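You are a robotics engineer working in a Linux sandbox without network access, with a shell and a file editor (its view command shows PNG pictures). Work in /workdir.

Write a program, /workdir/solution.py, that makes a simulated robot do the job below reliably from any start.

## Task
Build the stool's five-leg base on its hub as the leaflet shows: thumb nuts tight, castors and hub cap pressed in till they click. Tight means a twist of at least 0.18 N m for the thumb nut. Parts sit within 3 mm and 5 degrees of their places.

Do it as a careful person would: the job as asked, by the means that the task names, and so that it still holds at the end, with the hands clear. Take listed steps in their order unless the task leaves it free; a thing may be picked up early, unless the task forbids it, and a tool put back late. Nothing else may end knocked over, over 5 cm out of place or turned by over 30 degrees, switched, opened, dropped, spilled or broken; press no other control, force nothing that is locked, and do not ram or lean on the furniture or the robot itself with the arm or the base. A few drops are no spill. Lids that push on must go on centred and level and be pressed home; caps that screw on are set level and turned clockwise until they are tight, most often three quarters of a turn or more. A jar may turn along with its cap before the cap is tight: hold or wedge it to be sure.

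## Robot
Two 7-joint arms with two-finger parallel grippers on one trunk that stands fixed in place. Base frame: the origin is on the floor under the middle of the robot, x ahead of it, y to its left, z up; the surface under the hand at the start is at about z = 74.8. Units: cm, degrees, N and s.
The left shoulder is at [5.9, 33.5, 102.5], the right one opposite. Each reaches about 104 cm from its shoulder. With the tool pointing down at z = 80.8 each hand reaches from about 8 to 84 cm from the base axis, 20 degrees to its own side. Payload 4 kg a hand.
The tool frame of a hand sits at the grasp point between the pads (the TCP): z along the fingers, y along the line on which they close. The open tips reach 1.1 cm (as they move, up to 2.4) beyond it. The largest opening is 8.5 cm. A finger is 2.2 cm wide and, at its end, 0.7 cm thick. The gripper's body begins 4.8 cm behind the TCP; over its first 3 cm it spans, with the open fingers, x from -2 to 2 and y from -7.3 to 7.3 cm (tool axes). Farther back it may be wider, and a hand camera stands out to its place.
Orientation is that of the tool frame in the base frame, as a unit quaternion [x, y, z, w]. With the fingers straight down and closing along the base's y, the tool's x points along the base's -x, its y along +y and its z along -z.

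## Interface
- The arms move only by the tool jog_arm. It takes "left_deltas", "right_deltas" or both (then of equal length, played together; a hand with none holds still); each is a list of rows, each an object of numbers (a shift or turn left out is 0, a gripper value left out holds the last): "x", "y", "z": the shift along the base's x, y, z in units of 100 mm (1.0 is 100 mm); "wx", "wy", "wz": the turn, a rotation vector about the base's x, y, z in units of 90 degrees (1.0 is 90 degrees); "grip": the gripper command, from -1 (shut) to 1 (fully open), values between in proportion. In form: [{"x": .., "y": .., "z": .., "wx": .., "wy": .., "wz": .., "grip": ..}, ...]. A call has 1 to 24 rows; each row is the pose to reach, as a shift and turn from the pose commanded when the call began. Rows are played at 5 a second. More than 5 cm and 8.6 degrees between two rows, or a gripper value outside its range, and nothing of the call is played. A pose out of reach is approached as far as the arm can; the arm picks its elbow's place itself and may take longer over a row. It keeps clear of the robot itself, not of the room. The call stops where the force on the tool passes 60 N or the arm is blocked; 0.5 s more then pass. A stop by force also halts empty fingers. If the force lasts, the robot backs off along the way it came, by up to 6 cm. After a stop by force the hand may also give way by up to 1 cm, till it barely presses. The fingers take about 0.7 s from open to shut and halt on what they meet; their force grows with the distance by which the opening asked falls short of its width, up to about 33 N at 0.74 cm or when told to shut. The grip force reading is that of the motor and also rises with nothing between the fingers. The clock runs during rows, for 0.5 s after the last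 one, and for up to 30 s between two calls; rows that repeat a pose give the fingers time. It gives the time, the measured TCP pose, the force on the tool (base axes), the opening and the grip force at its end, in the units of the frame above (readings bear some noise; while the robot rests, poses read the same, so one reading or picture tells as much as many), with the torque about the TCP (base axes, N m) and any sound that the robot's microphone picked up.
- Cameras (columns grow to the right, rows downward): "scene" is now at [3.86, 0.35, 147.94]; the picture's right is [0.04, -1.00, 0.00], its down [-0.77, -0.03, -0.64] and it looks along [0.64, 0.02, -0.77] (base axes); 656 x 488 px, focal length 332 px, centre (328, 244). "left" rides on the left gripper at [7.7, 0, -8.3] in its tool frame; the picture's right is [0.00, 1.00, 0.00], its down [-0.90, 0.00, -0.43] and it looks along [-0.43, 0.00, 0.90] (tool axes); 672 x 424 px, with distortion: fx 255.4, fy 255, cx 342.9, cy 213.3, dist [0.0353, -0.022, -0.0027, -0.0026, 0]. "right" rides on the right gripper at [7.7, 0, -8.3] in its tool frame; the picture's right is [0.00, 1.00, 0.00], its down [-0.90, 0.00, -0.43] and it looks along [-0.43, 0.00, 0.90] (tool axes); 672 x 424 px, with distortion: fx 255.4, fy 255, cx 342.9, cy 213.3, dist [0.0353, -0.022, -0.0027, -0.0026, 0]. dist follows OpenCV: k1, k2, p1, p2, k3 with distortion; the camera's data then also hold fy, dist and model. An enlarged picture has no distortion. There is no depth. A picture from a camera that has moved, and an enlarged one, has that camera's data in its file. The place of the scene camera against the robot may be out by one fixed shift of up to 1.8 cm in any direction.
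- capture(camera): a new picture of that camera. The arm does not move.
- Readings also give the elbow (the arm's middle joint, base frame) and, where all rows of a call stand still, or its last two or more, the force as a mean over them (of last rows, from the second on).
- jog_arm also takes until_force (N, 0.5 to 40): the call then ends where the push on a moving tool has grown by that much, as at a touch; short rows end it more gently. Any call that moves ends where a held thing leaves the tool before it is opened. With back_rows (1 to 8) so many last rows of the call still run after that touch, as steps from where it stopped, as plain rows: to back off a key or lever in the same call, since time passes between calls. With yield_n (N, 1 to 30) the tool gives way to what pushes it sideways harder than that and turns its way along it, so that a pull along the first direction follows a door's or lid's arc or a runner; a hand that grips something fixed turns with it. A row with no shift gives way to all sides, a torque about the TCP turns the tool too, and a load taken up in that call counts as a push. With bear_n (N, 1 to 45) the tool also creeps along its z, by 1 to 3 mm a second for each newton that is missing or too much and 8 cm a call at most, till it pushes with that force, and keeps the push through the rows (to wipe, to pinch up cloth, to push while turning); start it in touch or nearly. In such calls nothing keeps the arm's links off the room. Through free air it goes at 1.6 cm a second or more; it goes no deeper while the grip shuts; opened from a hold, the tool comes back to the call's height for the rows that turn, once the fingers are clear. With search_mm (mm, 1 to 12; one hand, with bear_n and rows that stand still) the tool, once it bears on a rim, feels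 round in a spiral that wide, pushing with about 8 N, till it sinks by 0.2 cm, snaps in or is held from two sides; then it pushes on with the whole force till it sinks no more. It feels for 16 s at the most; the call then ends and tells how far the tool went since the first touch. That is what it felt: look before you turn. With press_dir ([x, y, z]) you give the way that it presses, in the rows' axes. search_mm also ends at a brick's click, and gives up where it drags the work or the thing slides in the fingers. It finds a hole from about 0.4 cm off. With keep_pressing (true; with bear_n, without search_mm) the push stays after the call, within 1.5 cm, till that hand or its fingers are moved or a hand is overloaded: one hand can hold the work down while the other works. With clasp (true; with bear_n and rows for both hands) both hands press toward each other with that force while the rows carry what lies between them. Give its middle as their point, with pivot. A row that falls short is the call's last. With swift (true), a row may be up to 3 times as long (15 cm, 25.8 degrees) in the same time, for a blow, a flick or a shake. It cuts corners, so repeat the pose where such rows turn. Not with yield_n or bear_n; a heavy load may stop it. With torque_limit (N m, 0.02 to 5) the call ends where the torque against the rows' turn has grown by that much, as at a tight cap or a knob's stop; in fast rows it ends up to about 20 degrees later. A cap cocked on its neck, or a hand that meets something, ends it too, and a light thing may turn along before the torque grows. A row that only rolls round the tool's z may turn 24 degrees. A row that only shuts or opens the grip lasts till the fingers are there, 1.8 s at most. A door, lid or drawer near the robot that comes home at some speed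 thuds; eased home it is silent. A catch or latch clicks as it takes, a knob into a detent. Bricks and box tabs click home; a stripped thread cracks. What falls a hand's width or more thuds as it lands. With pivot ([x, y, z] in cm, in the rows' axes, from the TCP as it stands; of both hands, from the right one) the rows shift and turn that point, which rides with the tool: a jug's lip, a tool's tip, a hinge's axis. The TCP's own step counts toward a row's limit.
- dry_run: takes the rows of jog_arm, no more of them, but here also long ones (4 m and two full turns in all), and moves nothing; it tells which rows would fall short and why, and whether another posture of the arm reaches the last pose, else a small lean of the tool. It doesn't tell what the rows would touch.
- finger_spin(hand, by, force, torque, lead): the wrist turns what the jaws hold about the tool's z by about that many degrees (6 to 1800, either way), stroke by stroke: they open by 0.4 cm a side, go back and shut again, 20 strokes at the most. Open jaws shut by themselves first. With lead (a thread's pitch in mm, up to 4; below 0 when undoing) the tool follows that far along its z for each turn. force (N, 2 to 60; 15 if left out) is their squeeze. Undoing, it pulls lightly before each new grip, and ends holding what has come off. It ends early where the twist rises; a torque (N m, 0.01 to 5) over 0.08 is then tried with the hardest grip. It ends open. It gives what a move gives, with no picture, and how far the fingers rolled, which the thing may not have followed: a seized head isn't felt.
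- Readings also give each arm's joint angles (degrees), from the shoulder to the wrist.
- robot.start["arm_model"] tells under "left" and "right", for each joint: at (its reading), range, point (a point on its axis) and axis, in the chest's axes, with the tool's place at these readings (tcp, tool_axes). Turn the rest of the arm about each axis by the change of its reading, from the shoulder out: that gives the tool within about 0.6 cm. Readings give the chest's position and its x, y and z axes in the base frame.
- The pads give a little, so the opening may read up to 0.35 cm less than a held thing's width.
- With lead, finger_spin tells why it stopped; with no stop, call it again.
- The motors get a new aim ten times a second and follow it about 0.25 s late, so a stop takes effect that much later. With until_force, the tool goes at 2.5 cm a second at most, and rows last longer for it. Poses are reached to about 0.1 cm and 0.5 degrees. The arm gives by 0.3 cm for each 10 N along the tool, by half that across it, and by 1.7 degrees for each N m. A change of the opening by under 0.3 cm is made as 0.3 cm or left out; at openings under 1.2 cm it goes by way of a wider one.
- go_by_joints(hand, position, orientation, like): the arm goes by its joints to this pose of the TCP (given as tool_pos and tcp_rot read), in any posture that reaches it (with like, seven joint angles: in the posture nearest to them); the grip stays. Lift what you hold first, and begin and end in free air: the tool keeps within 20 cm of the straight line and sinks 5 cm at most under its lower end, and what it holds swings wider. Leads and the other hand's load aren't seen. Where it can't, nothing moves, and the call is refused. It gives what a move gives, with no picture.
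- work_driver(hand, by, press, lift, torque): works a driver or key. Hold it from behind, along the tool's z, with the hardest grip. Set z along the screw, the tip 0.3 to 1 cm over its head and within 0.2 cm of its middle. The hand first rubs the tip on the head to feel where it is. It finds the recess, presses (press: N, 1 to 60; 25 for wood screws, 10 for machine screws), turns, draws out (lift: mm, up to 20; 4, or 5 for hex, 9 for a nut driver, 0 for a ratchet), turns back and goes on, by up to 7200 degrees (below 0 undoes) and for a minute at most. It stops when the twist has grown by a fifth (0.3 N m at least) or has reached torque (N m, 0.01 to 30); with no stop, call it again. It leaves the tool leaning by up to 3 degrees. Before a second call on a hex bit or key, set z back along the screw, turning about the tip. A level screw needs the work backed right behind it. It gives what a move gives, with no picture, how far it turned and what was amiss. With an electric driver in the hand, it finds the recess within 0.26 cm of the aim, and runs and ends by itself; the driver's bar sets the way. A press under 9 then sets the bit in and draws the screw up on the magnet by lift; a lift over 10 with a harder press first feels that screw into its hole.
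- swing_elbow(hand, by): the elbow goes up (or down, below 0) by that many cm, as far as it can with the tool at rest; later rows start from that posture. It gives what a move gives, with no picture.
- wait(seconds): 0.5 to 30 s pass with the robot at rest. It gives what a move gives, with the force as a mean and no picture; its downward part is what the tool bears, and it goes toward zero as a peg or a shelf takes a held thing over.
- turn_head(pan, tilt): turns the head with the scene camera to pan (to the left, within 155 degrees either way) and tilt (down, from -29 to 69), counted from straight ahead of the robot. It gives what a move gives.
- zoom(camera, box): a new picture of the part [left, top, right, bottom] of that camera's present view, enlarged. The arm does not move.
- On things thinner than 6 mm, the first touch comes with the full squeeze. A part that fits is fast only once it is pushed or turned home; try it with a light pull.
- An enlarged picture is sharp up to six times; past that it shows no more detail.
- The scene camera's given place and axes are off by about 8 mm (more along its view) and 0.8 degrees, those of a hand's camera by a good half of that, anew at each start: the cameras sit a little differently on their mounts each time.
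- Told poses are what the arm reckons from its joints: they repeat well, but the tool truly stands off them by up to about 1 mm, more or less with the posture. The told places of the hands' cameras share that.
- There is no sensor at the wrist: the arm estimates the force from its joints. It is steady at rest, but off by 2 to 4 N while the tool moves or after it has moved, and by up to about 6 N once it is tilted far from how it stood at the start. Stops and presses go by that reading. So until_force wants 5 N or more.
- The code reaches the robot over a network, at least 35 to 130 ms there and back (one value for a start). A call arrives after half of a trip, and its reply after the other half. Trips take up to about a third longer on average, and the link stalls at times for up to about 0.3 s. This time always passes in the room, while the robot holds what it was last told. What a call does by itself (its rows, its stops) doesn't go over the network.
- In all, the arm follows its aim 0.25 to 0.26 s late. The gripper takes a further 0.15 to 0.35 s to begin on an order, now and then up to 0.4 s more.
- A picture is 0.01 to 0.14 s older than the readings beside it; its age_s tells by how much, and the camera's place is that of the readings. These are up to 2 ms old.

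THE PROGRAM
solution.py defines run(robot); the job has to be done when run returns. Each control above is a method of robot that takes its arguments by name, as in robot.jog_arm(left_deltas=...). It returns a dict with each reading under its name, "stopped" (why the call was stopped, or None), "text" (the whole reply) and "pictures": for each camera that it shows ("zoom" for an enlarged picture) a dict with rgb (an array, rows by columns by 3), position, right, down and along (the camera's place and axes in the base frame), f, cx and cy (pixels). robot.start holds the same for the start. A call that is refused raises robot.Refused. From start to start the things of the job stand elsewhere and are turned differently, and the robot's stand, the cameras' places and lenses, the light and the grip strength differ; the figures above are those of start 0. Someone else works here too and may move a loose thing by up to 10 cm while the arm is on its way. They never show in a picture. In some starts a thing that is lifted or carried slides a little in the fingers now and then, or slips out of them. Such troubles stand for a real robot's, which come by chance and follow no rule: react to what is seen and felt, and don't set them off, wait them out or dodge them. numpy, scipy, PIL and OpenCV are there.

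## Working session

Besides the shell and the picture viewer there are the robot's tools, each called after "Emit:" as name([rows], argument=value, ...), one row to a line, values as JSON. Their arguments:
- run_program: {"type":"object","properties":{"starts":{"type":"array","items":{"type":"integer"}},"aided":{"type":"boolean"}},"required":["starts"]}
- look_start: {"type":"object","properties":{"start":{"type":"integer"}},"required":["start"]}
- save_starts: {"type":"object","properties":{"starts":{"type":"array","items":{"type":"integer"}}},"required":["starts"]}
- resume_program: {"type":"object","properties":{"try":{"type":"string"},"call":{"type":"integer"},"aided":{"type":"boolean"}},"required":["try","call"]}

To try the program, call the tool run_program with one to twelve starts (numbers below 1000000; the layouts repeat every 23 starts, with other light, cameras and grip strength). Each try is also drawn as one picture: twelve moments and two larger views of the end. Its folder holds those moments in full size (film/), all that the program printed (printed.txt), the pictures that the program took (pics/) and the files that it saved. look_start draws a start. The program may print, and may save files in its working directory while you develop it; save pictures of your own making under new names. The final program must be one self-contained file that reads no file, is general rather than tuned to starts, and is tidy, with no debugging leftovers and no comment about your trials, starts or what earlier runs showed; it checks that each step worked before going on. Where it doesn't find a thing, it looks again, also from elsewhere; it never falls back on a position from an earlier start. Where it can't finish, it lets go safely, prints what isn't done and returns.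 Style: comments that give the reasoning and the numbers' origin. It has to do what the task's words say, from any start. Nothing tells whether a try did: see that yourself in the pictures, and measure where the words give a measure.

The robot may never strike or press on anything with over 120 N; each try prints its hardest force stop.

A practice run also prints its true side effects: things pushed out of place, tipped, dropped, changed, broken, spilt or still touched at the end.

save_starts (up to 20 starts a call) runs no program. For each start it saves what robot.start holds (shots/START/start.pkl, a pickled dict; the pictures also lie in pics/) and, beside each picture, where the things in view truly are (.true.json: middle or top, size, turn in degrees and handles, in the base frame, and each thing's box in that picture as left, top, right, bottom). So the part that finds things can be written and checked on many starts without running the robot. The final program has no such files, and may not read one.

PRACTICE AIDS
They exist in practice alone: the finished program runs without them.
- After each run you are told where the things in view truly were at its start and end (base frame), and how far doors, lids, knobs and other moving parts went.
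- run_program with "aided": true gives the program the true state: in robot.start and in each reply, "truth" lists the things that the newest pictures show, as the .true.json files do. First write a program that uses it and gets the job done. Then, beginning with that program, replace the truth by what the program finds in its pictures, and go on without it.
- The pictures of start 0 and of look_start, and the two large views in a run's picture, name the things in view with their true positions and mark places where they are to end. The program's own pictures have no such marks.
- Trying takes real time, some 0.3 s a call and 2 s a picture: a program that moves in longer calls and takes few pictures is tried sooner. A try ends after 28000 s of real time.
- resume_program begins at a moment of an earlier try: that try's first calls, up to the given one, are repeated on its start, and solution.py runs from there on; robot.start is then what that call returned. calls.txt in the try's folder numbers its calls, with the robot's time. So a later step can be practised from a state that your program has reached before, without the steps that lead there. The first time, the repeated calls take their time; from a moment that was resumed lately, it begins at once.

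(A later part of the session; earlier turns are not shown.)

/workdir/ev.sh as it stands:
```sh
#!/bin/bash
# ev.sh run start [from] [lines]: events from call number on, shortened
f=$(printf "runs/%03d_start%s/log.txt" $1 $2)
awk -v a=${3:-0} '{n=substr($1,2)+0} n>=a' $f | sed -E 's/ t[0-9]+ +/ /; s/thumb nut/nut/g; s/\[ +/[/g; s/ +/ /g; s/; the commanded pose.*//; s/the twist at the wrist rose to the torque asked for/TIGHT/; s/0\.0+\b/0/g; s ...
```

```bash
cd /workdir; sed -n 1,260p dev/p70_job.py
```

```text
# ----------------------------------------------------------------------------------------------
# The job
# ----------------------------------------------------------------------------------------------

# How far above its place a part first meets its counterpart, and how far above it a light push leaves it:
# a nut on the first thread, a castor or the cap on its catch.
ENTRY = {LEG: STUD_TOP, RING: TUBE_TOP - LEG_HEIGHT, NUT: STUD_TOP - LEG_HEIGHT - RING_PLATE,
         CASTOR: STEM_LENGTH, CAP: CAP_PLUG}
SHORT_OF_HOME = {LEG: 0.3, RING: 0.3, NUT: 0.74, CASTOR: 0.55, CAP: 0.45}
PUSHES = {CASTOR: (24, 30), CAP: (15, 22, 30)}  # N; the task says that push fits take up to 30
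TWIST = 0.26  # N m: the task's 0.18, and a margin for the error of the wrist's reading
TOLERANCE = 0.3, 5  # cm and degrees, from the task's text


def felt_hold(tool, hold, goal):
    """How a castor sits in the fingers, if its stem has gone part way into its hole and jammed there.

    Whatever the hand had to go aside for that is put down to a turn about the line between the pads.
    """
    believed = carried(tool @ inverse(hold), STEM_MIDDLE)
    miss = carried(goal, STEM_MIDDLE) - believed
    if not 0 < -miss[2] < STEM_LENGTH - 0.5:
        return hold
    way = np.cross(tool[:3, 1], believed - tool[:3, 3])[:2]
    return hold @ turn(EY, -np.degrees(miss[:2] @ way / (way @ way)))


class Job:
    def __init__(self, robot):
        bearing = float(robot.start["head pan, tilt"][0])  # the head starts out looking at the work
        self.link, self.scene, self.head = Link(robot), Scene(bearing), Camera("scene")
        self.arms = [Arm(self.link, "left", bearing), Arm(self.link, "right", bearing)]
        self.planner = Planner(self.scene, self.arms)
        self.last_look = None
        self.studied = []  # places that were studied since the last move
        self.sought = None  # what was missing when the robot last looked everywhere

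    def use(self, arm):
        """Only one arm is over the table at a time, and it starts afresh if it has wound itself up."""
        for other in self.arms:
            if other is not arm or other.is_wound_up:
                other.park(self.planner.heights())

    def arm_for(self, point):
        """The nearer one of the arms that take part."""
        return min(self.planner.arms, key=lambda arm: np.linalg.norm(point - arm.shoulder))

    # Looking round

    def head_picture(self):
        """A picture of the whole table with the arms out of the way, enlarged in six parts."""
        scene = self.scene

        def boxes(picture):
            picture.set_balance(scene)
            scene.find_table(picture)
            picture.set_balance(scene)
            corners = picture.pixels(picture.slopes(np.column_stack([scene.table, np.full(4, scene.table_height)])))
            low, high = np.maximum(corners.min(0), 0), np.minimum(corners.max(0), picture.tiles[0][1].shape[1::-1])
            size = (high - low) / (3, 2)
            return [(low + size * k - 4, low + size * (k + np.ones(2)) + 4) for k in np.ndindex(3, 2)]

        self.use(None)
        return self.link.picture(self.head, boxes)

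    def read_table(self, picture):
        """Finds the fixtures first, as their wood helps to balance the colours for the parts."""
        self.scene.search(picture, FIXTURES, self.scene.middle, 70)
        picture.set_balance(self.scene)
        self.scene.refresh(picture, self.scene.middle, 65)

    def view(self, arm, point, distance, radius, side=None):
        """A picture of a point, from as nearly this side of it as is easy, or None if it can't be seen."""
        self.use(arm)
        heights = self.planner.heights()
        poses, cost = arm.viewpoints(point, distance, heights)
        if not len(poses):
            return None
        ways = unit(carried(poses, HAND_CAMERA) - point)
        if side is not None:
            hidden = heights.rise(point + np.arange(5.0, distance)[:, None, None] * ways).max(0) > 0
            cost += angle_between(ways, side) / 12 + 3 * hidden
        arm.travel(poses[np.argmin(cost)], heights)
        return arm.look(self.scene, point, radius)

    def look_everywhere(self):
        """With the head, and then with the hands from close by for as long as a part is missing."""
        self.read_table(self.head_picture())
        hub = self.scene.hub
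        # Each look covers 15 cm round its point, so points 19 cm apart leave no gaps.
        points = carried(pose(hub) @ turn(EZ, self.scene.facing), square(7, 19).reshape(-1, 3))
        points = points[self.scene.within_table(points) > 0]
        for point in sorted(points, key=lambda p: (self.arm_for(p).side, np.linalg.norm(p - hub))):
            if self.scene.missing(PARTS):
                picture = self.view(self.arm_for(point), point, 28, 15)
                if picture:
                    self.scene.refresh(picture, point, 13)
        self.sought = len(self.scene.things)

    def views_of_hub(self, arm):
        """Six pictures of the hub, from two distances, with the hand turned and leaning as differently as it can."""
        hub, heights, views = self.scene.hub, self.planner.heights(), []
        for distance in (29, 22) * 3:
            poses, cost = arm.viewpoints(hub, distance, heights)
            if views:
                cost -= np.min([angle_between(poses[:, :3, 0], T[:3, 0]) / 60
                                + angle_between(poses[:, :3, 2], T[:3, 2]) / 25 for T in views], 0)
            views += [poses[np.argmin(cost)]] if len(poses) else []
        self.use(arm)
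        pictures = []
        for T in sorted(views, key=lambda T: arm.posture(T).roll):
            self.attempt(arm.travel, T, heights)  # if the arm falls short, a view from there serves as well
            pictures.append(arm.look(self.scene, hub, 9))
        return pictures

    def calibrate(self, arm, first):
        """Finds where the hand's camera truly sits: only from its true place do all views of the hub agree.

        The first arm also fixes where the hub is, and the second how far its own reckoning is off from that.
        """
        scene, stand, pictures = self.scene, self.scene.stand, self.views_of_hub(arm)
        if first:
            # By the task's figures the head's camera may be 3 cm out, and a hand's by 0.7 cm and 0.7 degrees.
            T = fit(scene, pictures, stand, stand.pose, leeway(2, (0, 0, 2)), (4, 4, 3, 2, 1.5), count=200)
            self.move_scene(T @ inverse(stand.pose))
            for picture in pictures:
                picture.set_balance(scene)
        T = fit(scene, pictures, stand, stand.pose, leeway(1, (0, 0, 1)) if first else leeway(0.2, 0),
                (2, 2, 1.5, 1, 0.7, 0.5, 0.3, 0.2, 0.15, 0.1, 0.1), leeway(0.7, 0.7), 500)
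        shown, length = np.sum([edge_evidence(scene, picture, stand, T) for picture in pictures], 0)
        if shown < SHOWN * length:
            arm.camera.mount = np.eye(4)
            raise Setback(f"the {arm.name} camera's pictures of the hub don't agree")
        if first:
            self.move_scene(T @ inverse(stand.pose))
        else:
            arm.offset += (stand.pose - T)[:3, 3]

    def move_scene(self, T):
        """Corrects everything that was seen by the same shift and turn."""
        for thing in self.scene.things:
            thing.pose = T @ thing.pose
        self.scene.table = carried(T, np.column_stack([self.scene.table, np.zeros(4)]))[:, :2]
        self.scene.table_height += T[2, 3]

    def get_ready(self, pan):
        """Finds the things on the table, with the head turned this way, and sets all three cameras right."""
        scene = self.scene
        scene.things.clear()
        self.head.mount = np.eye(4)
        self.link.call("turn_head", pan=float(pan), tilt=50)
        picture = self.head_picture()
        self.read_table(picture)
        if not scene.all(STAND):
            raise Setback("the hub isn't to be seen")
        stand, seen_at = scene.stand, scene.stand.pose
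        # An arm that can hardly get a look at the hub takes no part. The nearer arm goes first.
        arms = [arm for arm in self.arms if len(arm.viewpoints(scene.hub, 29, self.planner.heights())[0]) > 5]
        if not arms:
            raise Setback("the hub is out of reach")
        self.planner.arms = sorted(arms, key=lambda arm: np.linalg.norm(scene.hub - arm.shoulder))
        for arm in self.planner.arms:
            self.calibrate(arm, arm is self.planner.arms[0])
        # With the hub known, the head's camera can be set right too, and its picture read again.
        self.head.mount = inverse(picture.told) @ stand.pose @ inverse(seen_at) @ picture.told
        fit(scene, [picture], stand, stand.pose, leeway(0, 0), (1, 0.7, 0.5, 0.3, 0.2), leeway(1, 0.7), 500)
        scene.things[:] = [stand]
        scene.find_table(picture)
        self.read_table(picture)
        # Castors will be stood in the kit's rail, so that has to be known as well as the hub.
        for kit in scene.all(KIT):
            picture = self.view(self.arm_for(kit.centre), kit.pose[:3, 3] + RAIL_TOP * EZ, 27, 17)
            if picture:
                spread = leeway((1, 1, 0), (0, 0, 1))
                kit.pose = fit(scene, [picture], kit, kit.pose, spread, (1, 0.7, 0.4, 0.25, 0.15), count=600)

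    # Moving a part

    def inspect(self, move):
        """Brings the hand to hover before a part and looks at it from there, since it may have been moved."""
        arm, thing = move.arm, move.thing
        self.use(arm)
        if not self.is_feasible(move):
            return
        if abs(arm.opening - move.width - move.spare) > 0.3:
            arm.grip(move.width + move.spare)
        if not self.attempt(arm.travel, move.pick @ shift(z=-HOVER), self.planner.heights()):
            self.planner.shunned.append((arm, move.pick))
            return
        self.last_look = arm.look(self.scene, thing.centre, thing.kind.shape.radius + 2)
        self.scene.refresh(self.last_look, thing.centre, 13)
        found = self.found_again(thing)
        if found and found.known:
            found.seen_in = self.last_look  # it may be hidden from here, but nothing speaks against it
        if found and not self.is_confirmed(found):
            if self.was_studied(found):
                self.planner.shunned.append((arm, move.pick))
            self.study(arm, found)

    def found_again(self, thing):
        """The loose thing that stands for this one after a new look, or None."""
        distances = {other: np.linalg.norm(other.centre - thing.centre) for other in self.scene.loose(thing.kind)}
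        return min((other for other in distances if distances[other] < 12), key=distances.get, default=None)

    def study(self, arm, thing):
        """Looks at a part from above and from both ends of its y axis, which for a castor is its axle."""
        self.studied.append(thing.centre)
        thing.known, radius = False, thing.kind.shape.radius + 2
        pictures = [self.view(arm, thing.centre, 21, radius, EZ)]
        if pictures[0]:
            self.scene.refresh(pictures[0], thing.centre, 13)
            thing = self.found_again(thing)
        if not (pictures[0] and thing):
            return
        for side in carried(turn(EZ, heading(thing.pose[:3, 1])) @ turn(EY, [55.0, -55]), EZ):
            with contextlib.suppress(Setback):  # if a view is out of reach, the others have to do
                pictures.append(self.view(arm, thing.centre, 21, radius, side))
        pictures = [picture for picture in pictures if picture and self.scene.in_view(picture, thing) > 0.3]
        if pictures:
            self.scene.cross_check(pictures, thing)

    def was_studied(self, thing):
        return any(np.linalg.norm(place - thing.centre) < 3 for place in self.studied)

    def is_feasible(self, move):
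        """Whether the robot agrees that the arm can make a move. If not, the pose that is to blame is shunned."""
        goal = move.spot.pose @ move.hold
        move.arm.raise_elbow(15)
        if move.arm.can_follow([move.pick, goal], self.planner.heights(move.thing)):
            return True
        reaches = move.arm.can_follow([move.pick], self.planner.heights(move.thing))
        self.planner.shunned += 2 * [(move.arm, goal if reaches else move.pick)]
        return False

    def is_confirmed(self, thing):
        """Whether the hand's last look showed a part well enough to take it."""
        # Only a castor that lies on a wheel's face or stands in the rail is sure to be read rightly from one side.
        plain = thing.kind is not CASTOR or abs(thing.pose[2, 1]) > 0.7 or self.planner.hole_of(thing)
        fresh = self.last_look is not None and thing.seen_in is self.last_look
        return fresh and (thing.known or (plain and thing.trust > SURE))

    def reach_for(self, move):
        """Puts the open fingers round a part, and tells whether it lies between them as planned."""
        arm, thing = move.arm, move.thing
        if abs(arm.opening - move.width - move.spare) > 0.15:
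            arm.grip(move.width + move.spare)
        arm.move(move.pick @ shift(z=-HOVER + 0.5))
        # The force reading wanders while the arm moves, so one stop doesn't prove an obstacle.
        if not (arm.move(move.pick, 0.35, until_force=8) or arm.move(move.pick, 0.2, until_force=7)):
            return False
        if not arm.is_at(move.pick, 0.04, 0.3):
            arm.move(move.pick)
        # Somebody may have moved it even now.
        picture = arm.look(self.scene, thing.centre, thing.kind.shape.radius + 1)
        return self.scene.in_view(picture, thing) < 0.3 or self.sits_at(picture, thing, thing.pose, 0.6, 12)

    def take(self, move):
        """Grips a part and tells whether that worked; if not, the hand is back where it hovered."""
```

```bash
cd /workdir; sed -n 261,502p dev/p70_job.py; cat dev/z_log.py
```

```text
        arm = move.arm
        if self.reach_for(move):
            arm.grip(0)
            # The fingers stop at the part's width, give or take the pads' 0.3 cm, only if they have it as planned.
            if abs(arm.opening - move.width) < 0.3:
                return True
            arm.grip(move.width + move.spare)
        arm.move(move.pick @ shift(z=-HOVER))
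        return False

    def lift(self, arm, height):
        """Pulls lightly on what the hand holds, and tells whether it came along."""
        target = shift(z=height) @ arm.tool
        return arm.move(target, 0.3, until_force=11) or arm.move(target, 0.2, until_force=7)

    def sight_in(self, arm, thing, hold, spot):
        """From one picture over the spot: how the part sits in the fingers now, and where exactly it has to go."""
        scene, kind, tool = self.scene, thing.kind, arm.tool
        thing.pose = tool @ inverse(hold)
        picture = arm.look(scene, (thing.centre + spot.pose[:3, 3]) / 2, kind.shape.radius + 2.5)
        # The pads fix the part along their line. It can slide between them, most easily downward, and turn
        # about that line; but a castor's turn can't be told from the wheels' side, where its stem is hidden.
        told = not (kind is CASTOR and hold[0, 0] > 0.7)
        little = leeway((0.08, 0.04, 0.15), (0.7, 1.5 * told, 2), tool, tool)
        much = leeway((0.4, 0.05, 0.7), (3, 10 * told, 5), tool, tool)
        kept = fit(scene, [picture], thing, thing.pose, little, (0.3, 0.2, 0.12, 0.08))
        slid = fit(scene, [picture], thing, thing.pose, much, (1, 1, 0.7, 0.4, 0.2, 0.12, 0.08))
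        shares = [edge_share(scene, picture, thing, T) for T in (kept, slid)]
        if max(shares) < 0.3:
            raise Setback(f"the {kind.name} doesn't sit in the fingers as it should")
        # A freer fit always finds a few more edges, so it has to be clearly better.
        thing.pose = slid if shares[1] > shares[0] + 0.08 else kept
        goal = spot.pose
        if spot.base:
            # The arm's own reckoning is up to a millimetre out, and differently so in each posture.
            base, spread = spot.base, leeway((0.12, 0.12, 0.03), (0, 0, 0.15))
            seen = fit(scene, [picture.cropped()], base, base.pose, spread, (0.3, 0.2, 0.12, 0.08), count=1200)
            goal = seen @ inverse(base.pose) @ goal
        if kind in (NUT, CAP):
            goal = goal @ turn(EZ, step_of(inverse(goal) @ thing.pose)[5])
        return inverse(thing.pose) @ tool, goal

    def lower(self, arm, kind, hold, goal, spot):
        """Sets a part down lightly, and tells whether it has gone as deep as it should."""
        def gap():
            return (arm.tool @ inverse(hold) - goal)[2, 3]

        arm.move_exactly(shift(z=(ENTRY[kind] if spot.base else 0) + 0.5) @ goal @ hold)
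        # A stop needs 5 N or more to be told from the reading's error; short rows keep the touch gentle.
        arm.move(shift(z=-0.3) @ goal @ hold, 0.17, until_force=6)
        if spot.base and gap() > SHORT_OF_HOME[kind]:
            arm.push(8, search_mm=3)
        # A castor that meets nothing on its way down has gone by the side of its hole.
        return not spot.base or (-0.18 if kind is CASTOR else -0.5) < gap() < SHORT_OF_HOME[kind]

    def press_home(self, arm, kind):
        """Presses a castor or the cap till it clicks, and tells whether it did."""
        for force in PUSHES[kind]:
            if not self.link.has_clicked():
                arm.push(force)
        return self.link.has_clicked()

    def drive_home(self, arm, kind, spot):
        """Gives the full push to a castor or cap that has caught in its seat unheard."""
        if is_seat(spot) and kind in PUSHES:
            arm.push(PUSHES[kind][-1])

    def tighten(self, arm):
        """Spins a nut down, and tells whether it became tight."""
        arm.gripping = False  # the spin ends with the fingers open
        # The nut has six turns to go at 1 mm a turn, and a call makes two or more.
        for _ in range(5):
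            reply = self.link.call("finger_spin", hand=arm.name, by=1800, lead=1.0, torque=TWIST, force=15)
            if "torque" in (reply["stopped"] or ""):
                return True
        return False

    def let_go(self, arm, width):
        """Opens the fingers a little and backs off along them."""
        if arm.opening < width + LETTING_GO - 0.3:
            arm.grip(width + LETTING_GO)
        arm.move(arm.tool @ shift(z=-HOVER), 0.8)

    def deliver(self, move, spot):
        """Carries the held part to a spot and puts it there, looking anew before each of three attempts."""
        arm, thing, hold, kind = move.arm, move.thing, move.hold, move.thing.kind
        push_fit = is_seat(spot) and kind in PUSHES
        heights, above = self.planner.heights(thing), shift(z=(ENTRY[kind] if spot.base else 0) + 1.2)
        arm.travel(above @ spot.pose @ hold, heights, carried(inverse(hold), kind.shape.edge_points[::5]))
        for _ in range(3):
            hold, goal = self.sight_in(arm, thing, hold, spot)
            self.link.sounds.clear()
            if self.lower(arm, kind, hold, goal, spot) and (not push_fit or self.press_home(arm, kind)):
                break
            height = (above @ goal @ hold - arm.tool)[2, 3]
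            if kind is CASTOR:
                hold = felt_hold(arm.tool, hold, goal)
            if not self.lift(arm, height):
                self.drive_home(arm, kind, spot)  # it has caught after all
                break
        else:
            raise Setback(f"the {kind.name} doesn't go in")
        self.leave(move, spot, goal, *TOLERANCE)

    def leave(self, move, spot, goal, length, degrees):
        """Tightens a nut, lets go of the part, and looks whether it is within so many cm and degrees of its goal."""
        arm, thing = move.arm, move.thing
        fast = is_seat(spot) and (thing.kind is not NUT or self.tighten(arm))
        self.let_go(arm, move.width)
        thing.pose, thing.trust = goal, SURE
        self.last_look = picture = arm.look(self.scene, thing.centre, thing.kind.shape.radius + 2.5)
        if fast and self.sits_at(picture, thing, goal, length, degrees):
            thing.pose, thing.fixed = spot.pose, True
            self.planner.visited.clear()
        else:
            self.planner.visited.append(thing.centre)
        self.scene.refresh(picture, thing.centre, 13)

    def sits_at(self, picture, thing, goal, length, degrees):
        """Whether the picture shows a part within so many cm and degrees of a pose."""
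        T = fit(self.scene, [picture], thing, goal, leeway((0.2, 0.2, 0.3), 3), (0.6, 0.4, 0.25, 0.15, 0.1))
        shown = edge_share(self.scene, picture, thing, T) > SHOWN
        away = np.linalg.norm(carried(T - goal, thing.kind.shape.middle))
        return shown and away < length and turned_apart(thing.kind, T, goal) < degrees

    def transfer(self, move):
        """Makes a move with the hand that hovers before its part. What won't go in is put back where it was."""
        arm, thing, planner = move.arm, move.thing, self.planner
        origin = planner.hole_of(thing) or Spot(move.pick @ inverse(move.hold), None)
        if not self.is_feasible(move):
            return
        self.last_look, self.studied = None, []
        if not self.take(move):
            planner.shunned.append((arm, move.pick))
            return
        thing.trust, thing.known = 0, False
        if not self.lift(arm, 1.5):
            self.leave_stuck(move)
            return
        try:
            self.deliver(move, move.spot)
        except Setback as setback:
            if not arm.holds_something:
                raise
            print(f"{setback}; it goes back to be taken anew")
            planner.shunned.append((arm, move.spot.pose @ move.hold))
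            self.deliver(move, origin)
            self.study(arm, thing)

    def leave_stuck(self, move):
        """A part that doesn't come along is wedged, or has caught in its seat and is now driven fully home."""
        arm, thing = move.arm, move.thing
        spot = self.planner.seat_of(thing) or Spot(thing.pose, None)
        arm.move(move.pick)
        self.planner.shunned.append((arm, move.pick))
        self.drive_home(arm, thing.kind, spot)
        self.leave(move, spot, spot.pose, 0.6, 10)

    def let_go_safely(self):
        """Any hand that still holds a part sets it down where it is; then the hands rise."""
        for arm in self.arms:
            if not arm.is_at(arm.parking, 1, 5):
                if arm.holds_something:
                    arm.move(shift(z=self.scene.table_height - arm.tool[2, 3]) @ arm.tool, 0.3, until_force=6)
                    arm.grip(arm.opening + LETTING_GO)
                arm.move(shift(z=max(0, self.scene.table_height + 14 - arm.tool[2, 3])) @ arm.tool)

    # The whole

    def unfinished(self):
        """The kinds of part that aren't all in place yet, in the leaflet's order."""
        return [kind for kind in PARTS if sum(thing.fixed for thing in self.scene.all(kind)) < kind.count]

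    def review(self):
        """Looks at the base from above, and takes any part that is no longer in its seat for loose."""
        hub = self.scene.hub
        picture = self.view(self.arm_for(hub), hub, 36, 22, EZ)
        if not picture:
            return
        # The ring's shiny plate shows too few edges from here; the nuts couldn't sit rightly without it.
        for thing in [thing for thing in self.scene.things if thing.fixed and thing.kind in (LEG, NUT, CASTOR, CAP)]:
            if self.scene.in_view(picture, thing) > 0.5 and not self.sits_at(picture, thing, thing.pose, 0.5, 10):
                print(f"a {thing.kind.name} is no longer in its seat")
                thing.fixed, thing.trust = False, 0
        self.scene.refresh(picture, hub, 22)

    def step(self):
        """Plans from what is known, and then either looks at the part that is next or moves it."""
        if self.scene.missing(PARTS) and len(self.scene.things) != self.sought:
            self.look_everywhere()
        kind = self.unfinished()[0]
        move = self.planner.next_move(kind)
        if move is None:
            # A part may only seem to be beyond help because its pose was misread.
            for thing in self.scene.loose():
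                matters = thing.kind is kind or self.planner.in_the_way(thing.centre)
                if matters and not (thing.known or self.was_studied(thing)):
                    self.study(self.arm_for(thing.centre), thing)
                    return
            self.planner.shunned.clear()
            raise Setback(f"there is no way to go on with the {kind.name}")
        if self.is_confirmed(move.thing) and is_poised(move.arm, move.pick):
            self.transfer(move)
        else:
            self.inspect(move)
        if kind not in self.unfinished():
            self.review()

    def attempt(self, action, *arguments):
        """Does something, and tells whether it went without a setback."""
        try:
            action(*arguments)
        except (Setback, ValueError) as setback:  # numpy raises the latter if there is nothing to reckon with
            print(setback)
            return False
        return True

    def build(self):
        """Works till the base is built or there is no getting further. After a setback it looks round afresh."""
        if not any(self.attempt(self.get_ready, pan) for pan in self.scene.bearing + np.array([0, -15, 15])):
            return
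        setbacks = 0
        # A part takes two steps a move and seldom more than three moves; the limit only ends a vain circle.
        for _ in range(300):
            if not self.unfinished() or setbacks > 20:
                break
            if not self.attempt(self.step):
                setbacks += 1
                self.attempt(self.let_go_safely)
                self.attempt(self.look_everywhere)


def run(robot):
    job = Job(robot)
    job.build()
    job.attempt(job.let_go_safely)
    job.attempt(job.use, None)
    for kind in job.unfinished():
        left = kind.count - sum(thing.fixed for thing in job.scene.all(kind))
        print(f"Not done: {kind.name}, {left} of {kind.count} not in place")
    if not job.unfinished():
        print("The base is built.")


# ======================= development logging (not part of the solution) =======================
import pickle as _pk, time as _tm, traceback as _tb, sys as _sys
np.set_printoptions(precision=2, suppress=True, linewidth=200)
_LOG = open('log.txt', 'w', buffering=1); _CALLS = open('calls.log', 'w', buffering=1)
_D = dict(n=0, job=None, truth=None, t0=_tm.time(), clock=0)
def _log(*a): print('#%d t%.0f' % (_D['n'], _D['clock']), *a, file=_LOG)
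_print = print
def print(*a, **k):
    if 'file' not in k: _log('PRINT', *a)
    if a and isinstance(a[0], ValueError): _log('VALUEERROR', _tb.format_exc())
    _print(*a, **k)
def _wrap(cls, name, before=None, after=None):
    f = getattr(cls, name)
    def g(self, *a, **k):
        c = before(self, *a, **k) if before else None
        r = f(self, *a, **k)
        if after: after(self, r, c, *a, **k)
        return r
    setattr(cls, name, g)
def _after_call(self, r, c, control, **k):
    _D['n'] += 1; _D['clock'] = r.get('clock', _D['clock'])
    if r.get('truth'): _D['truth'] = r['truth']
    h = k.get('hand') or next((x[:-7] for x in k if x.endswith('_deltas')), None)
    opt = {a: b for a, b in k.items() if not a.endswith('_deltas') and a not in ('hand', 'box')}
    rows = k.get(str(h) + '_deltas')
    s = '%d t%.0f %s %s %s %s' % (_D['n'], _D['clock'], control, h or '', len(rows) if rows else '', opt or '')
    if rows and 'grip' in rows[0]: s += ' grip %.1f' % ((rows[0]['grip'] + 1) * 4.25)
    if h and h + '_tool_pos' in r: s += ' p%s F%s T%s w%s q%s' % (r[h + '_tool_pos'], r[h + '_force'], r[h + '_torque'], r[h + '_grip_width'], np.round(r[h + '_joint angles']).astype(int).tolist())
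    ex = {a: b for a, b in r.items() if not a.startswith(('left_', 'right_', 'chest', 'head', 'stopped')) and 'allow' not in a and a not in ('text', 'pictures', 'clock', 'truth')}
    print(s, r.get('stopped') or '', ex or '', file=_CALLS)
    if r.get('heard'): _log('   heard', r['heard'])
    if any('short' in a for a in r): _log('   short', [b for a, b in r.items() if 'short' in a][0][-170:])
    if r.get('stopped') and 'until_force' not in k and control != 'finger_spin': _log('   stopped', r['stopped'][:150], {a: b for a, b in ex.items() if 'went' in a})
    if control == 'finger_spin': _log('   spin', r.get('fingers rolled'), r.get('stopped'))
_wrap(Link, 'call', after=_after_call)
def _state():
    j = _D['job']
    return dict(things=[(t.kind.name, t.pose.copy(), t.fixed, t.trust) for t in j.scene.things], table=j.scene.table, h=j.scene.table_height, bearing=j.scene.bearing)
def _after_pic(self, p, c, camera, boxes, **known):
    tiles = [dict(s, rgb=cv2.imencode('.png', s['rgb'])[1]) for s, _ in p.tiles]
    arm = next((a for a in _D['job'].arms if a.name == camera.name), None)
    p.tag = _D['n']
    _pk.dump(dict(_state(), tiles=tiles, cam=camera.name, mount=camera.mount, offset=known.get('offset', np.zeros(3)).copy(), tool=arm and arm.tool, opening=arm and arm.opening, truth=_D['truth']), open('look%04d.pkl' % _D['n'], 'wb'))
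_wrap(Link, 'picture', after=_after_pic)
def _desc(t): return '%s%s/%.0f e%.2f' % (t.kind.name, t.centre.round(1), angle_between(t.pose[:3, 2], EZ), t.trust)
def _mv(m): return '%s %s -> %s%s c%.1f w%.1f+%.1f lean %.0f/%.0f' % (m.arm.name, _desc(m.thing), m.spot.base.kind.name if m.spot.base else 'free', m.spot.pose[:3, 3].round(0), m.cost, m.width, m.spare, lean_of(m.pick), lean_of(m.spot.pose @ m.hold))
_wrap(Job, '__init__', after=lambda s, r, c, robot: _D.update(job=s))
_wrap(Job, 'inspect', before=lambda s, m: _log('inspect', _mv(m)))
_wrap(Job, 'transfer', before=lambda s, m: _log('TRANSFER', _mv(m)))
_wrap(Job, 'look_everywhere', before=lambda s: _log('look everywhere; missing', [k.name for k in s.scene.missing(PARTS)]))
_wrap(Job, 'take', after=lambda s, r, c, m: None if r and abs(m.arm.opening - m.width) < .2 else _log('   take', r, m.arm.opening))
_wrap(Job, 'calibrate', after=lambda s, r, c, arm, first: _log('calibrated', arm.name, step_of(arm.camera.mount), arm.offset, step_of(s.scene.all(STAND)[0].pose)))
_wrap(Job, 'read_table', after=lambda s, r, c, p: _log('table', len(s.scene.things), [_desc(t) for t in s.scene.things if t.edges < .4 or t.kind in FIXTURES]))
def _tr(kind, T):
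    names = {LEG: 'stool leg', RING: 'clamp ring', NUT: 'thumb nut', CASTOR: 'stool castor', CAP: 'hub cap'}
    c = carried(T, {LEG: (6.25, 0, 1.2), CASTOR: (0, 0, -1.4), NUT: (0, 0, 1.2), RING: (0, 0, .6), CAP: (0, 0, .9)}[kind])
    L = [t for t in _D['truth'] or [] if t['name'] == names[kind]]
    if not L: return ''
    t = min(L, key=lambda t: np.linalg.norm(c - t['centre']))
    return 'true%s/%s' % ((np.array(t['centre']) - c).round(2), t['tilt'])
def _after_sight(s, r, c, arm, thing, hold, spot):
    _log('   in hand', step_of(inverse(r[0]) @ hold), 'goal', (r[1] - spot.pose)[:3, 3], _tr(thing.kind, thing.pose))
_wrap(Job, 'sight_in', after=_after_sight)
_wrap(Job, 'lower', after=lambda s, r, c, arm, kind, hold, goal, spot: _log('   lower', r, step_of(inverse(goal) @ arm.tool @ inverse(hold)), 'F', arm.reading('force')))
def _after_sits(s, r, c, p, thing, goal, length, degrees):
    T = fit(s.scene, [p], thing, goal, leeway((0.2, 0.2, 0.3), 3), (0.6, 0.4, 0.25, 0.15, 0.1))
    _log('   sits' if degrees < 12 else '   between', r, 'e%.2f' % np.divide(*edge_evidence(s.scene, p, thing, T)), carried(T - goal, thing.kind.shape.middle), '%.1f' % turned_apart(thing.kind, T, goal), _tr(thing.kind, goal))
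    if r and degrees < 12: _D['idle'] = 0
_wrap(Job, 'lift', after=lambda s, r, c, arm, h: r or _log('   lift stuck', arm.reading('force')))
_wrap(Job, 'sits_at', after=_after_sits)
_wrap(Scene, 'cross_check', after=lambda s, r, c, pics, t: _log('   cross', len(pics), _desc(s.things[-1]), s.things[-1].pose[2, :3], _tr(t.kind, s.things[-1].pose)))
_wrap(Job, 'review', before=lambda s: _log('review'))
_wrap(Job, 'study', before=lambda s, arm, t: _log('   study', _desc(t)))
class _Abort(Exception): pass
def _before_step(s):
    _D['idle'] = _D.get('idle', -20) + 1
    if _D["idle"] > 45: raise _Abort()
_wrap(Job, 'step', before=_before_step)
def _before_refresh(s, p, c, r): return [(t.kind, t.pose.copy(), t.centre) for t in s.loose()], _tm.process_time()
def _after_refresh(s, r, c, p, centre, radius):
    old, t0 = c; out = []
    for t in s.loose():
        d = [np.linalg.norm(t.centre - x) for k, T, x in old if k is t.kind]
        if (not d or min(d) > .6) and len(old) > 0: out.append('new ' + _desc(t))
    for k, T, x in old:
        if not any(np.linalg.norm(t.centre - x) < .6 for t in s.loose(k)): out.append('gone %s%s' % (k.name, x.round(1)))
    if out or _tm.process_time() - t0 > 8: _log('   refresh %.0fs' % (_tm.process_time() - t0), '; '.join(out))
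_wrap(Scene, 'refresh', before=_before_refresh, after=_after_refresh)
_run = run
def run(robot):
    try: _run(robot)
    except _Abort: _log('ABORT')
    except BaseException:
        _log('CRASH', _tb.format_exc()); raise
    finally: _log('end real %.0f s' % (_tm.time() - _D['t0']))
```

```bash
cd /workdir; ./ev.sh 22 50 740 40 230; sed -n 765,790p runs/022_start50/calls.log | cut -c1-330
```

```text
#745 between True e0.86 [-0.01 -0.05 0.09] 0.7 true[0.05 0.03 -0.03]/90
#751 in hand [0 -0.03 0 -0.35 0.24 0.89] goal [-0.11 0.06 -0.01] true[0.01 -0.16 -0.11]/1
#754 lower True [0.12 -0.03 0 0.01 -0.08 0.04] F [0.8, 1.2, 1.5]
#758 inspect left castor[50.5 -14.3 78.8]/3 e0.86 -> leg[75. 10 83.] c2.7 w4.4+2.0 lean 12/15
#768 TRANSFER left castor[50.6 -14.5 78.8]/3 e0.91 -> leg[75. 10 83.] c0.4 w4.4+2.0 lean 12/15
#774 between True e0.87 [-0.02 0.01 -0.04] 0.8 true[-0.11 -0.15 -0.13]/3
#777 PRINT the left arm fell short of a pose; it goes back to be taken anew
#778 PRINT the left arm fell short of a pose
#781 look everywhere; missing []
#791 refresh 1s new castor[46.1 -6.2 77. ]/70 e0.32; gone castor[50.6 -14.5 78.8]
#791 table 20 ['hub[56.4 9.6 77.8]/0 e0.17', 'kit[56.5 -23.3 75.7]/0 e0.36', 'leaflet[88.2 12.1 87.3]/0 e0.48']
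#791 inspect right castor[46.1 -6.2 77. ]/70 e0.32 -> kit[64. -17. 80.] c8.2 w4.4+2.0 lean 25/60
#797 study castor[46.2 -6.2 76.7]/82 e0.80
#809 cross 3 castor[46.3 -6.2 76.7]/79 e0.75 [0.9 -0.38 0.2 ] true[0.12 0 -0.17]/79
#809 inspect left castor[46.3 -6.2 76.7]/79 e0.75 -> free[46. 31. 76.] c11.4 w4.3+2.0 lean 40/30
#818 TRANSFER left castor[46.4 -6.1 76.7]/79 e0.75 -> free[47. 32. 76.] c9.1 w4.3+2.0 lean 40/30
#824 take False 6.34
#824 inspect left castor[46.4 -6.1 76.7]/79 e0.75 -> free[47. 32. 76.] c13.1 w4.3+2.0 lean 40/30
#828 TRANSFER left castor[46.4 -6.1 76.7]/79 e0.75 -> free[47. 32. 76.] c13.1 w4.3+2.0 lean 40/30
#833 take False 6.34
#833 inspect left castor[46.4 -6.1 76.7]/79 e0.75 -> free[47. 32. 76.] c17.1 w4.3+2.0 lean 40/30
#837 TRANSFER left castor[46.4 -6.1 76.7]/79 e0.75 -> free[47. 32. 76.] c17.1 w4.3+2.0 lean 40/30
#842 take False 6.34
#842 inspect left castor[46.4 -6.1 76.7]/79 e0.75 -> free[48. 32. 77.] c10.5 w4.4+2.0 lean 25/0
#847 TRANSFER left castor[46.4 -6.2 76.7]/79 e0.75 -> free[48. 32. 77.] c9.3 w4.4+2.0 lean 23/15
#854 between True e0.74 [-0.01 -0.01 -0.02] 0.4 true[0.07 0.03 -0.25]/79
#859 in hand [0.05 -0.06 0.1 -0.68 -7.65 -1.21] goal [0 0 0.] true[0 -0.01 -0.43]/90
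#862 lower True [0.42 0.01 0.07 -0.02 0.13 -0.19] F [-1.3, -0.7, 1.7]
#866 refresh 0s new castor[48.1 33.1 76.8]/128 e0.77; gone castor[47.1 31.1 76.5]
#866 inspect left castor[48.1 33.1 76.8]/128 e0.77 -> free[65. 42. 77.] c9.3 w4.4+2.0 lean 8/30
#872 study castor[48. 33. 76.8]/128 e0.75
#883 cross 3 castor[48.1 33.1 76.9]/128 e0.71 [0.79 0 -0.61] true[0.1 -0.15 -0.19]/128
#883 inspect left castor[48.1 33.1 76.9]/128 e0.71 -> free[52. 37. 77.] c10.6 w4.4+2.0 lean 8/30
#885 short row 4, 5, 6, 8, 9, 10, 11, 12 (row 4: joint 6, 7 at its end (1 is at the shoulder); short by 0.2 cm and 67.0 degrees; another posture of the arm reaches the last pose)
#886 short row 4, 5, 6 (row 4: joint 6, 7 at its end (1 is at the shoulder); short by 0.2 cm and 67.0 degrees; another posture of the arm reaches the last pose)
#886 inspect left castor[48.1 33.1 76.9]/128 e0.71 -> free[53. 37. 77.] c10.7 w4.4+2.0 lean 23/15
#892 TRANSFER left castor[48.1 33.1 76.9]/128 e0.71 -> free[53. 37. 77.] c9.1 w4.4+2.0 lean 23/15
#898 between True e0.64 [-0.03 -0.03 -0.01] 0.5 true[0.04 -0.18 -0.21]/128
#903 in hand [0.06 -0.03 0.08 0.01 -0.09 0.37] goal [0 0 0.] true[0.09 0.04 -0.3 ]/90
#906 lower True [0.09 0.04 -0.02 -0.17 0 0.25] F [0.3, -1.5, 0.8]
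765 t2201 jog_arm left 17  p[49.31, 20.91, 93.3] F[2.4, -1.6, 0.4] T[0.18, 0.37, -0.04] w6.4 q[8, 23, -13, 102, 12, 51, -37]  
766 t2205 jog_arm left 17  p[48.53, -14.86, 88.93] F[0.8, -3.9, -0.3] T[0.45, 0.03, 0.2] w6.4 q[50, 50, -9, 60, 20, 68, -78]  
767 t2205 capture   {'camera': 'left'}  {'taken': ''}
768 t2205 zoom   {'camera': 'left'}  {'2.73 times; it has an f, cx and cy of its own': ''}
769 t2205 dry_run left 11   {'every row is in reach': ''}
770 t2206 jog_arm left 1  p[48.72, -14.98, 88.44] F[1.3, -3.8, 1.6] T[0.48, 0.19, 0.18] w6.4 q[50, 50, -8, 61, 20, 66, -78]  
771 t2211 jog_arm left 22 {'until_force': 8} p[50.22, -14.56, 80.99] F[0.8, -2.1, -0.7] T[0.25, 0.03, 0.16] w6.4 q[49, 56, -7, 63, 21, 58, -79]  
772 t2212 jog_arm left 1  p[50.33, -14.59, 81.27] F[-1.4, -1.2, 0.3] T[0.14, -0.34, 0.06] w6.4 q[49, 56, -8, 63, 21, 58, -78]  
773 t2212 capture   {'camera': 'left'}  {'taken': ''}
774 t2212 zoom   {'camera': 'left'}  {'2.15 times; it has an f, cx and cy of its own': ''}
775 t2214 jog_arm left 1  grip 0.0 p[50.31, -14.59, 81.25] F[-0.1, -1.2, 1.4] T[0.12, -0.12, 0.11] w4.42 q[49, 56, -7, 63, 21, 58, -78]  
776 t2217 jog_arm left 6 {'until_force': 11} p[50.33, -14.57, 82.8] F[1.0, -3.4, 1.9] T[0.44, 0.09, 0.01] w4.42 q[49, 54, -8, 62, 20, 60, -78]  
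777 t2221 jog_arm left 17  p[73.62, 8.39, 87.17] F[-6.7, -13.1, 4.4] T[-0.23, 0.13, 0.33] w4.42 q[15, 56, -16, 52, 20, 60, -31]  
778 t2225 jog_arm left 18  p[50.78, -13.43, 84.66] F[0.0, -0.3, 10.9] T[0.56, 0.19, 0.09] w4.42 q[49, 54, -7, 61, 21, 64, -77]  
779 t2226 jog_arm left 18 {'until_force': 6} p[50.75, -13.46, 84.64] F[1.6, -3.5, 2.3] T[0.61, 0.08, 0.1] w4.42 q[49, 54, -7, 61, 21, 64, -77] stopped in row 3 (left hand): the force on the tool changed by as much as was asked; the commanded pose now lies on the row's line, as far along as the tool got 
780 t2227 jog_arm left 1  grip 5.3 p[50.63, -13.4, 84.62] F[0.9, -3.1, 1.3] T[0.55, -0.02, 0.04] w5.31 q[49, 53, -7, 61, 21, 64, -77]  
781 t2228 jog_arm left 3  p[50.63, -13.42, 88.07] F[0.1, -2.7, -1.0] T[0.43, -0.09, 0.09] w5.31 q[49, 51, -7, 59, 20, 68, -76]  
782 t2232 jog_arm left 18  p[49.95, 23.84, 92.98] F[1.1, -3.5, 1.8] T[0.4, 0.22, 0.12] w5.31 q[6, 23, -11, 102, 12, 50, -34]  
783 t2236 jog_arm left 17  p[44.57, 55.25, 95.37] F[0.9, -2.6, -0.4] T[0.35, 0.07, 0.06] w5.31 q[-36, 21, -7, 99, 3, 56, 20]  
784 t2241 jog_arm left 17  p[20.57, 77.42, 99.1] F[0.8, -1.6, -0.4] T[0.19, 0.11, -0.23] w5.31 q[-73, 24, -1, 86, 0, 70, 68]  
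785 t2241 capture   {'camera': 'scene'}  {'taken': ''}
786 t2241 zoom   {'camera': 'scene'}  {'4.33 times; it has an f, cx and cy of its own': ''}
787 t2241 zoom   {'camera': 'scene'}  {'4.33 times; it has an f, cx and cy of its own': ''}
788 t2241 zoom   {'camera': 'scene'}  {'4.33 times; it has an f, cx and cy of its own': ''}
789 t2241 zoom   {'camera': 'scene'}  {'4.33 times; it has an f, cx and cy of its own': ''}
790 t2241 zoom   {'camera': 'scene'}  {'4.33 times; it has an f, cx and cy of its own': ''}
```

```bash
cd /workdir; cat tmp/t12.py; cat tmp/t10.py; cat tmp/m1.py; cat tmp/s1.py; cat tmp/ed.py
```

```text
# plan on from a recorded state: t12.py run start look
exec(open('/workdir/tmp/t10.py').read().split("if __name__")[0])
def play(sc,n=40,verbose=True):
    arms=[Arm(L,'left',sc.bearing),Arm(L,'right',sc.bearing)]
    for a in arms: put(a,a.parking)
    P=Planner(sc,arms); out=[]
    for i in range(n):
        kind=next((k for k in PARTS if P.seats(k)),None)
        if kind is None: break
        t0=time.time(); m=P.next_move(kind)
        if m is None: out.append('STUCK '+kind.name); break
        G=m.spot.pose@m.hold
        if not is_seat(m.spot) or m.cost>4: out.append('%-9s %s %s/%.0f->%s %s c%.1f sp%.1f w%.1f lean %.0f/%.0f t%.1f'%(m.thing.kind.name,m.arm.name[0],m.thing.centre[:2].round(),angle_between(m.thing.pose[:3,2],EZ),m.spot.pose[:2,3].round(),m.spot.base.kind.name if m.spot.base else '-',m.cost,m.spare,m.width,lean_of(m.pick),lean_of(G),time.time()-t0))
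        m.thing.pose=m.spot.pose; m.thing.fixed=is_seat(m.spot)
        if m.thing.fixed: P.visited.clear()
        else: P.visited.append(m.thing.centre)
        for a in arms: put(a,a.parking)
        put(m.arm,G@shift(z=-8))
    return i,out
if __name__=='__main__':
  for a in sys.argv[1:]:
    r,s,n=map(int,a.split(',')); sc,pic,d=look(r,s,n); i,out=play(sc); print(a,i,'moves'); print('\n'.join('    '+o for o in out))
# play the planner through on random layouts:  t10.py first last [drops]
import os; os.environ['OPENBLAS_NUM_THREADS']='1'
exec(open('/workdir/dev/lab.py').read())
cv2.setNumThreads(1)
KN=KINDS
class L: readings={}
def put(arm,T):
    L.readings[arm.name+'_tool_pos']=T[:3,3].tolist(); L.readings[arm.name+'_tcp_rot']=Rotation.from_matrix(T[:3,:3]).as_quat()
SV=[pickle.load(open(f'/workdir/tmp/sv{s}.pkl','rb')) for s in range(12)]
POOL=collections.defaultdict(list)
for things,table,bal in SV:
    H=[T for n,T,e in things if n=='hub'][0]
    for n,T,e in things: POOL[n].append((carried(T,KN[n].shape.middle)[:2]-H[:2,3],heading(T[:3,0])))
def place(sc,kind,xy,att,H):
    """rest the part level there, or None"""
    T=pose((*xy,0))@pose(-carried(att,kind.shape.middle)*(1,1,0))@att
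    P=carried(T,kind.shape.edge_points); r=H.rise(P,0); up=r.max()
    low=P[:,2]<P[:,2].min()+.12
    if up+P[:,2].min()>sc.table_height+1.7 or (r[low]>up-.15).mean()<(.15 if kind is RING else .8) or H.rise(P,.2).max()>up+.05 or H.loose.rise(P+(0,0,up),.6).max()>0.2: return None
    return shift(z=up)@T
def layout(seed):
    rng=np.random.default_rng(seed); sc=Scene(0); sc.table_height=74.
    hub=np.array([rng.uniform(45,63),rng.uniform(-8,15)])
    if ROT: hub=np.array([rng.uniform(64,70),rng.uniform(-5,5)])
    sc.table=np.array([(-22,-60),(50,-60),(50,60),(-22,60.)])+hub
    sc.things=[Thing(STAND,pose((*hub,77.6))),Thing(KIT,pose((*(hub+(.2,-24.5)),74))),Thing(LEAFLET,pose((*(hub+(rng.uniform(24,26),rng.uniform(-5,3))),74)))]
    for kind in (RING,LEG,CASTOR,CAP,NUT):
        for i in range(kind.count):
            H=Heights(sc,sc.things)
            for k in range(999):
                xy,yaw=POOL[kind.name][rng.integers(len(POOL[kind.name]))]
                xy=hub+xy+rng.normal(0,1 if kind is RING else 2,2)
                att=turn(EZ,yaw+rng.normal(0,8) if kind is LEG else rng.uniform(0,360))@(turn(EX,rng.choice([90,-90])) if kind is CASTOR else np.eye(4))
                T=place(sc,kind,xy,att,H)
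                if T is not None and sc.within_table(xy)>4 and (lambda xy:min(np.hypot(xy[0]-5.9,abs(xy[1])-33.5),np.hypot(*xy)))(turn(EZ,ROT)[:2,:2]@xy)<(86 if ROT else 80): break
            else: raise Exception(kind.name)
            sc.things.append(Thing(kind,T))
    if ROT:
        R=turn(EZ,ROT); sc.bearing=.8*ROT; sc.table=sc.table@R[:2,:2].T
        for t in sc.things: t.pose=R@t.pose
    return sc,rng
def drop(sc,t,rng,at):
    H=Heights(sc,[x for x in sc.things if x is not t]); kind=t.kind
    for k in range(300):
        rest={LEG:[EZ,-EZ,EY,-EY],RING:[EZ],NUT:[EZ,-EZ,(.88,0,.47)],CASTOR:[EY,-EY,(-0.735,0,0.678)],CAP:[EZ,-EZ]}[kind]
        att=turn(EZ,rng.uniform(0,360))@swing(np.array(rest[rng.integers(len(rest))],float),EZ)
        T=place(sc,kind,at[:2]+rng.normal(0,3+k/50,2),att,H)
        if T is not None: t.pose=T; return
def one(s):
    sc,rng=layout(s)
    arms=[Arm(L,'left',sc.bearing),Arm(L,'right',sc.bearing)]
    for a in arms: put(a,a.parking)
    P=Planner(sc,arms); out=[]; T0=time.time()
    for i in range(70):
        kind=next((k for k in PARTS if P.seats(k)),None)
        if kind is None: break
        t0=time.time(); m=P.next_move(kind)
        if m is None or i==69:
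            out.append('STUCK '+kind.name+' hub %s'%sc.all(STAND)[0].centre.round()); pickle.dump(([(t.kind.name,t.pose,t.fixed) for t in sc.things],sc.table),open(f'/workdir/tmp/stuck{s}.pkl','wb')); break
        G=m.spot.pose@m.hold
        out.append('%-9s %s %s/%.0f->%s %s c%.1f sp%.1f w%.1f lean %.0f/%.0f t%.1f'%(m.thing.kind.name,m.arm.name[0],m.thing.centre[:2].round(),angle_between(m.thing.pose[:3,2],EZ),m.spot.pose[:2,3].round(),m.spot.base.kind.name if m.spot.base else '-',m.cost,m.spare,m.width,lean_of(m.pick),lean_of(G),time.time()-t0))
        if rng.random()<DROP:
            drop(sc,m.thing,rng,m.thing.centre if rng.random()<.7 else m.spot.pose[:3,3]); out[-1]+=' DROP'
        else:
            m.thing.pose=m.spot.pose; m.thing.fixed=is_seat(m.spot)
            if m.thing.fixed: P.visited.clear()
            else: P.visited.append(m.thing.centre)
            if not m.spot.base and m.thing.kind.tilt(m.thing.pose)>3:
                k=m.thing.kind; T=k.levelled(m.thing.pose); m.thing.pose=shift(z=carried(m.thing.pose,k.shape.corners)[:,2].min()-carried(T,k.shape.corners)[:,2].min())@T
        for a in arms: put(a,a.parking)
        put(m.arm,G@shift(z=-8))
    return s,out,time.time()-T0
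def stuck(s):
    things,table=pickle.load(open(f'/workdir/tmp/stuck{s}.pkl','rb')); sc=Scene(.8*ROT); sc.table_height=74.; sc.table=table
    for n,T,f in things: sc.things.append(Thing(KN[n],T)); sc.things[-1].fixed=f
    arms=[Arm(L,'left',sc.bearing),Arm(L,'right',sc.bearing)]
    for a in arms: put(a,a.parking)
    return sc,Planner(sc,arms)
def hmap(sc):
    H=Heights(sc,sc.things); c=H.cell(sc.all(STAND)[0].centre).astype(int)
    im=H.top[max(0,c[1]-290):c[1]+240,max(0,c[0]-120):c[0]+180].T[::-1,::-1]
    return cv2.applyColorMap(np.clip((im-73)*22,0,255).astype(np.uint8),cv2.COLORMAP_TURBO)[...,::-1]
ROT=float(os.environ.get('ROT',0))
DROP=float(os.environ.get('DROP',0))
if __name__=='__main__' and len(sys.argv)>2:
    from multiprocessing import Pool
    seeds=range(int(sys.argv[2]),int(sys.argv[3])) if len(sys.argv)==4 and int(sys.argv[3])>int(sys.argv[2]) else [int(a) for a in sys.argv[2:]]
    for s,out,t in Pool(2).imap(one,seeds):
        print(s,len(out),'moves %.0fs'%t,flush=True)
        for o in out:
            if sys.argv[1]=='v' or 'STUCK' in o or float(o.split(' c')[-1].split()[0])>float(sys.argv[1]): print('   ',o)
import resource,tracemalloc,os
print('start',rss())
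src=open('/workdir/tmp/t10.py').read().split("if __name__")[0]; exec(src)
print('import',rss(),resource.getrusage(0).ru_maxrss/1024)
tracemalloc.start()
peaks=collections.defaultdict(float)
def wrap(cls,name):
    f=getattr(cls,name) if cls else globals()[name]
    def g(*a,**k):
        c=tracemalloc.get_traced_memory()[0]; tracemalloc.reset_peak(); r=f(*a,**k); peaks[name]=max(peaks[name],(tracemalloc.get_traced_memory()[1]-c)/1e6); return r
    setattr(cls,name,g) if cls else globals().update({name:g})
for c,n in ((None,'headroom'),(Planner,'deliveries'),(Shape,'cast'),(Scene,'guesses'),(None,'match_edges'),(None,'paint_table'),(Scene,'find_table'),(Heights,'__init__'),(Planner,'crowding')): wrap(c,n)
S,pic,tr,sc=survey0(1); print('survey',rss(),resource.getrusage(0).ru_maxrss/1024,tracemalloc.get_traced_memory()[0]/1e6)
del S,pic,sc
for s in (1,2): one(s); print('plan',rss(),resource.getrusage(0).ru_maxrss/1024,tracemalloc.get_traced_memory()[0]/1e6)
print({k:round(v) for k,v in peaks.items()})
print({k.name:(k.templates[1].nbytes/1e6,len(GRIPS[k].costs) if k in GRIPS else 0) for k in FIXTURES+PARTS}, [len(x) for x in gripper_points(4.,6.)])
import glob,re,collections,sys
C=collections.Counter(); bad=[]
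for f in sorted(sum((glob.glob(f'/workdir/runs/{int(r):03d}_start*/log.txt') for r in sys.argv[1:]),[])):
    cur=None; searched=False; n=0
    for l in open(f):
        m=re.search(r'TRANSFER (\w+) ([a-z ]+)\[.*-> (\w+)\[.* w([\d.]+)\+.* lean (\d+)/(\d+)',l)
        if m: cur=(m[2],m[3],('steep' if int(m[6])>40 else 'up') if m[2]=='castor' else ''); line=l; n=0; searched=False
        if 'in hand' in l: hand=l
        if 'stopped' in l and ('sank' in l or 'search' in l or 'felt' in l or 'slid' in l or 'drag' in l): searched=True
        m=re.search(r'lower (True|False)',l)
        if m:
            C[cur,min(n,1),searched,m[1]]+=1
            if m[1]=='False' and n==0: bad.append((f.split('/')[-2],line.strip()[:130],hand.strip(),l.strip()))
            n+=1; searched=False
for k in sorted(C): print(k,C[k])
for b in bad: print(*[re.sub(r' +',' ',x) for x in b],sep='\n    ')
import re,sys
def sub(f,a,b,count=1):
    p='/workdir/dev/'+f; s=open(p).read()
    assert s.count(a)>=1,('not found',f,a[:80])
    assert count==0 or s.count(a)==count,('ambiguous',s.count(a),a[:80])
    open(p,'w').write(s.replace(a,b))
def fn(f,name,new):
    """replace a def (method or function) by name"""
    p='/workdir/dev/'+f; s=open(p).read()
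    ms=list(re.finditer(r'^( *)def %s\(.*\n(?:(?:\1 +.*)?\n)*?(?=\n*(?:^ {0,%s}\S|\Z))'%(name,4 if new.startswith('    ') or not new else 0),s,re.M))
    assert len(ms)==1,(name,len(ms))
    m=ms[0]; open(p,'w').write(s[:m.start()]+(new.rstrip('\n')+'\n' if new else '')+s[m.end()+(0 if new else 1):])
```

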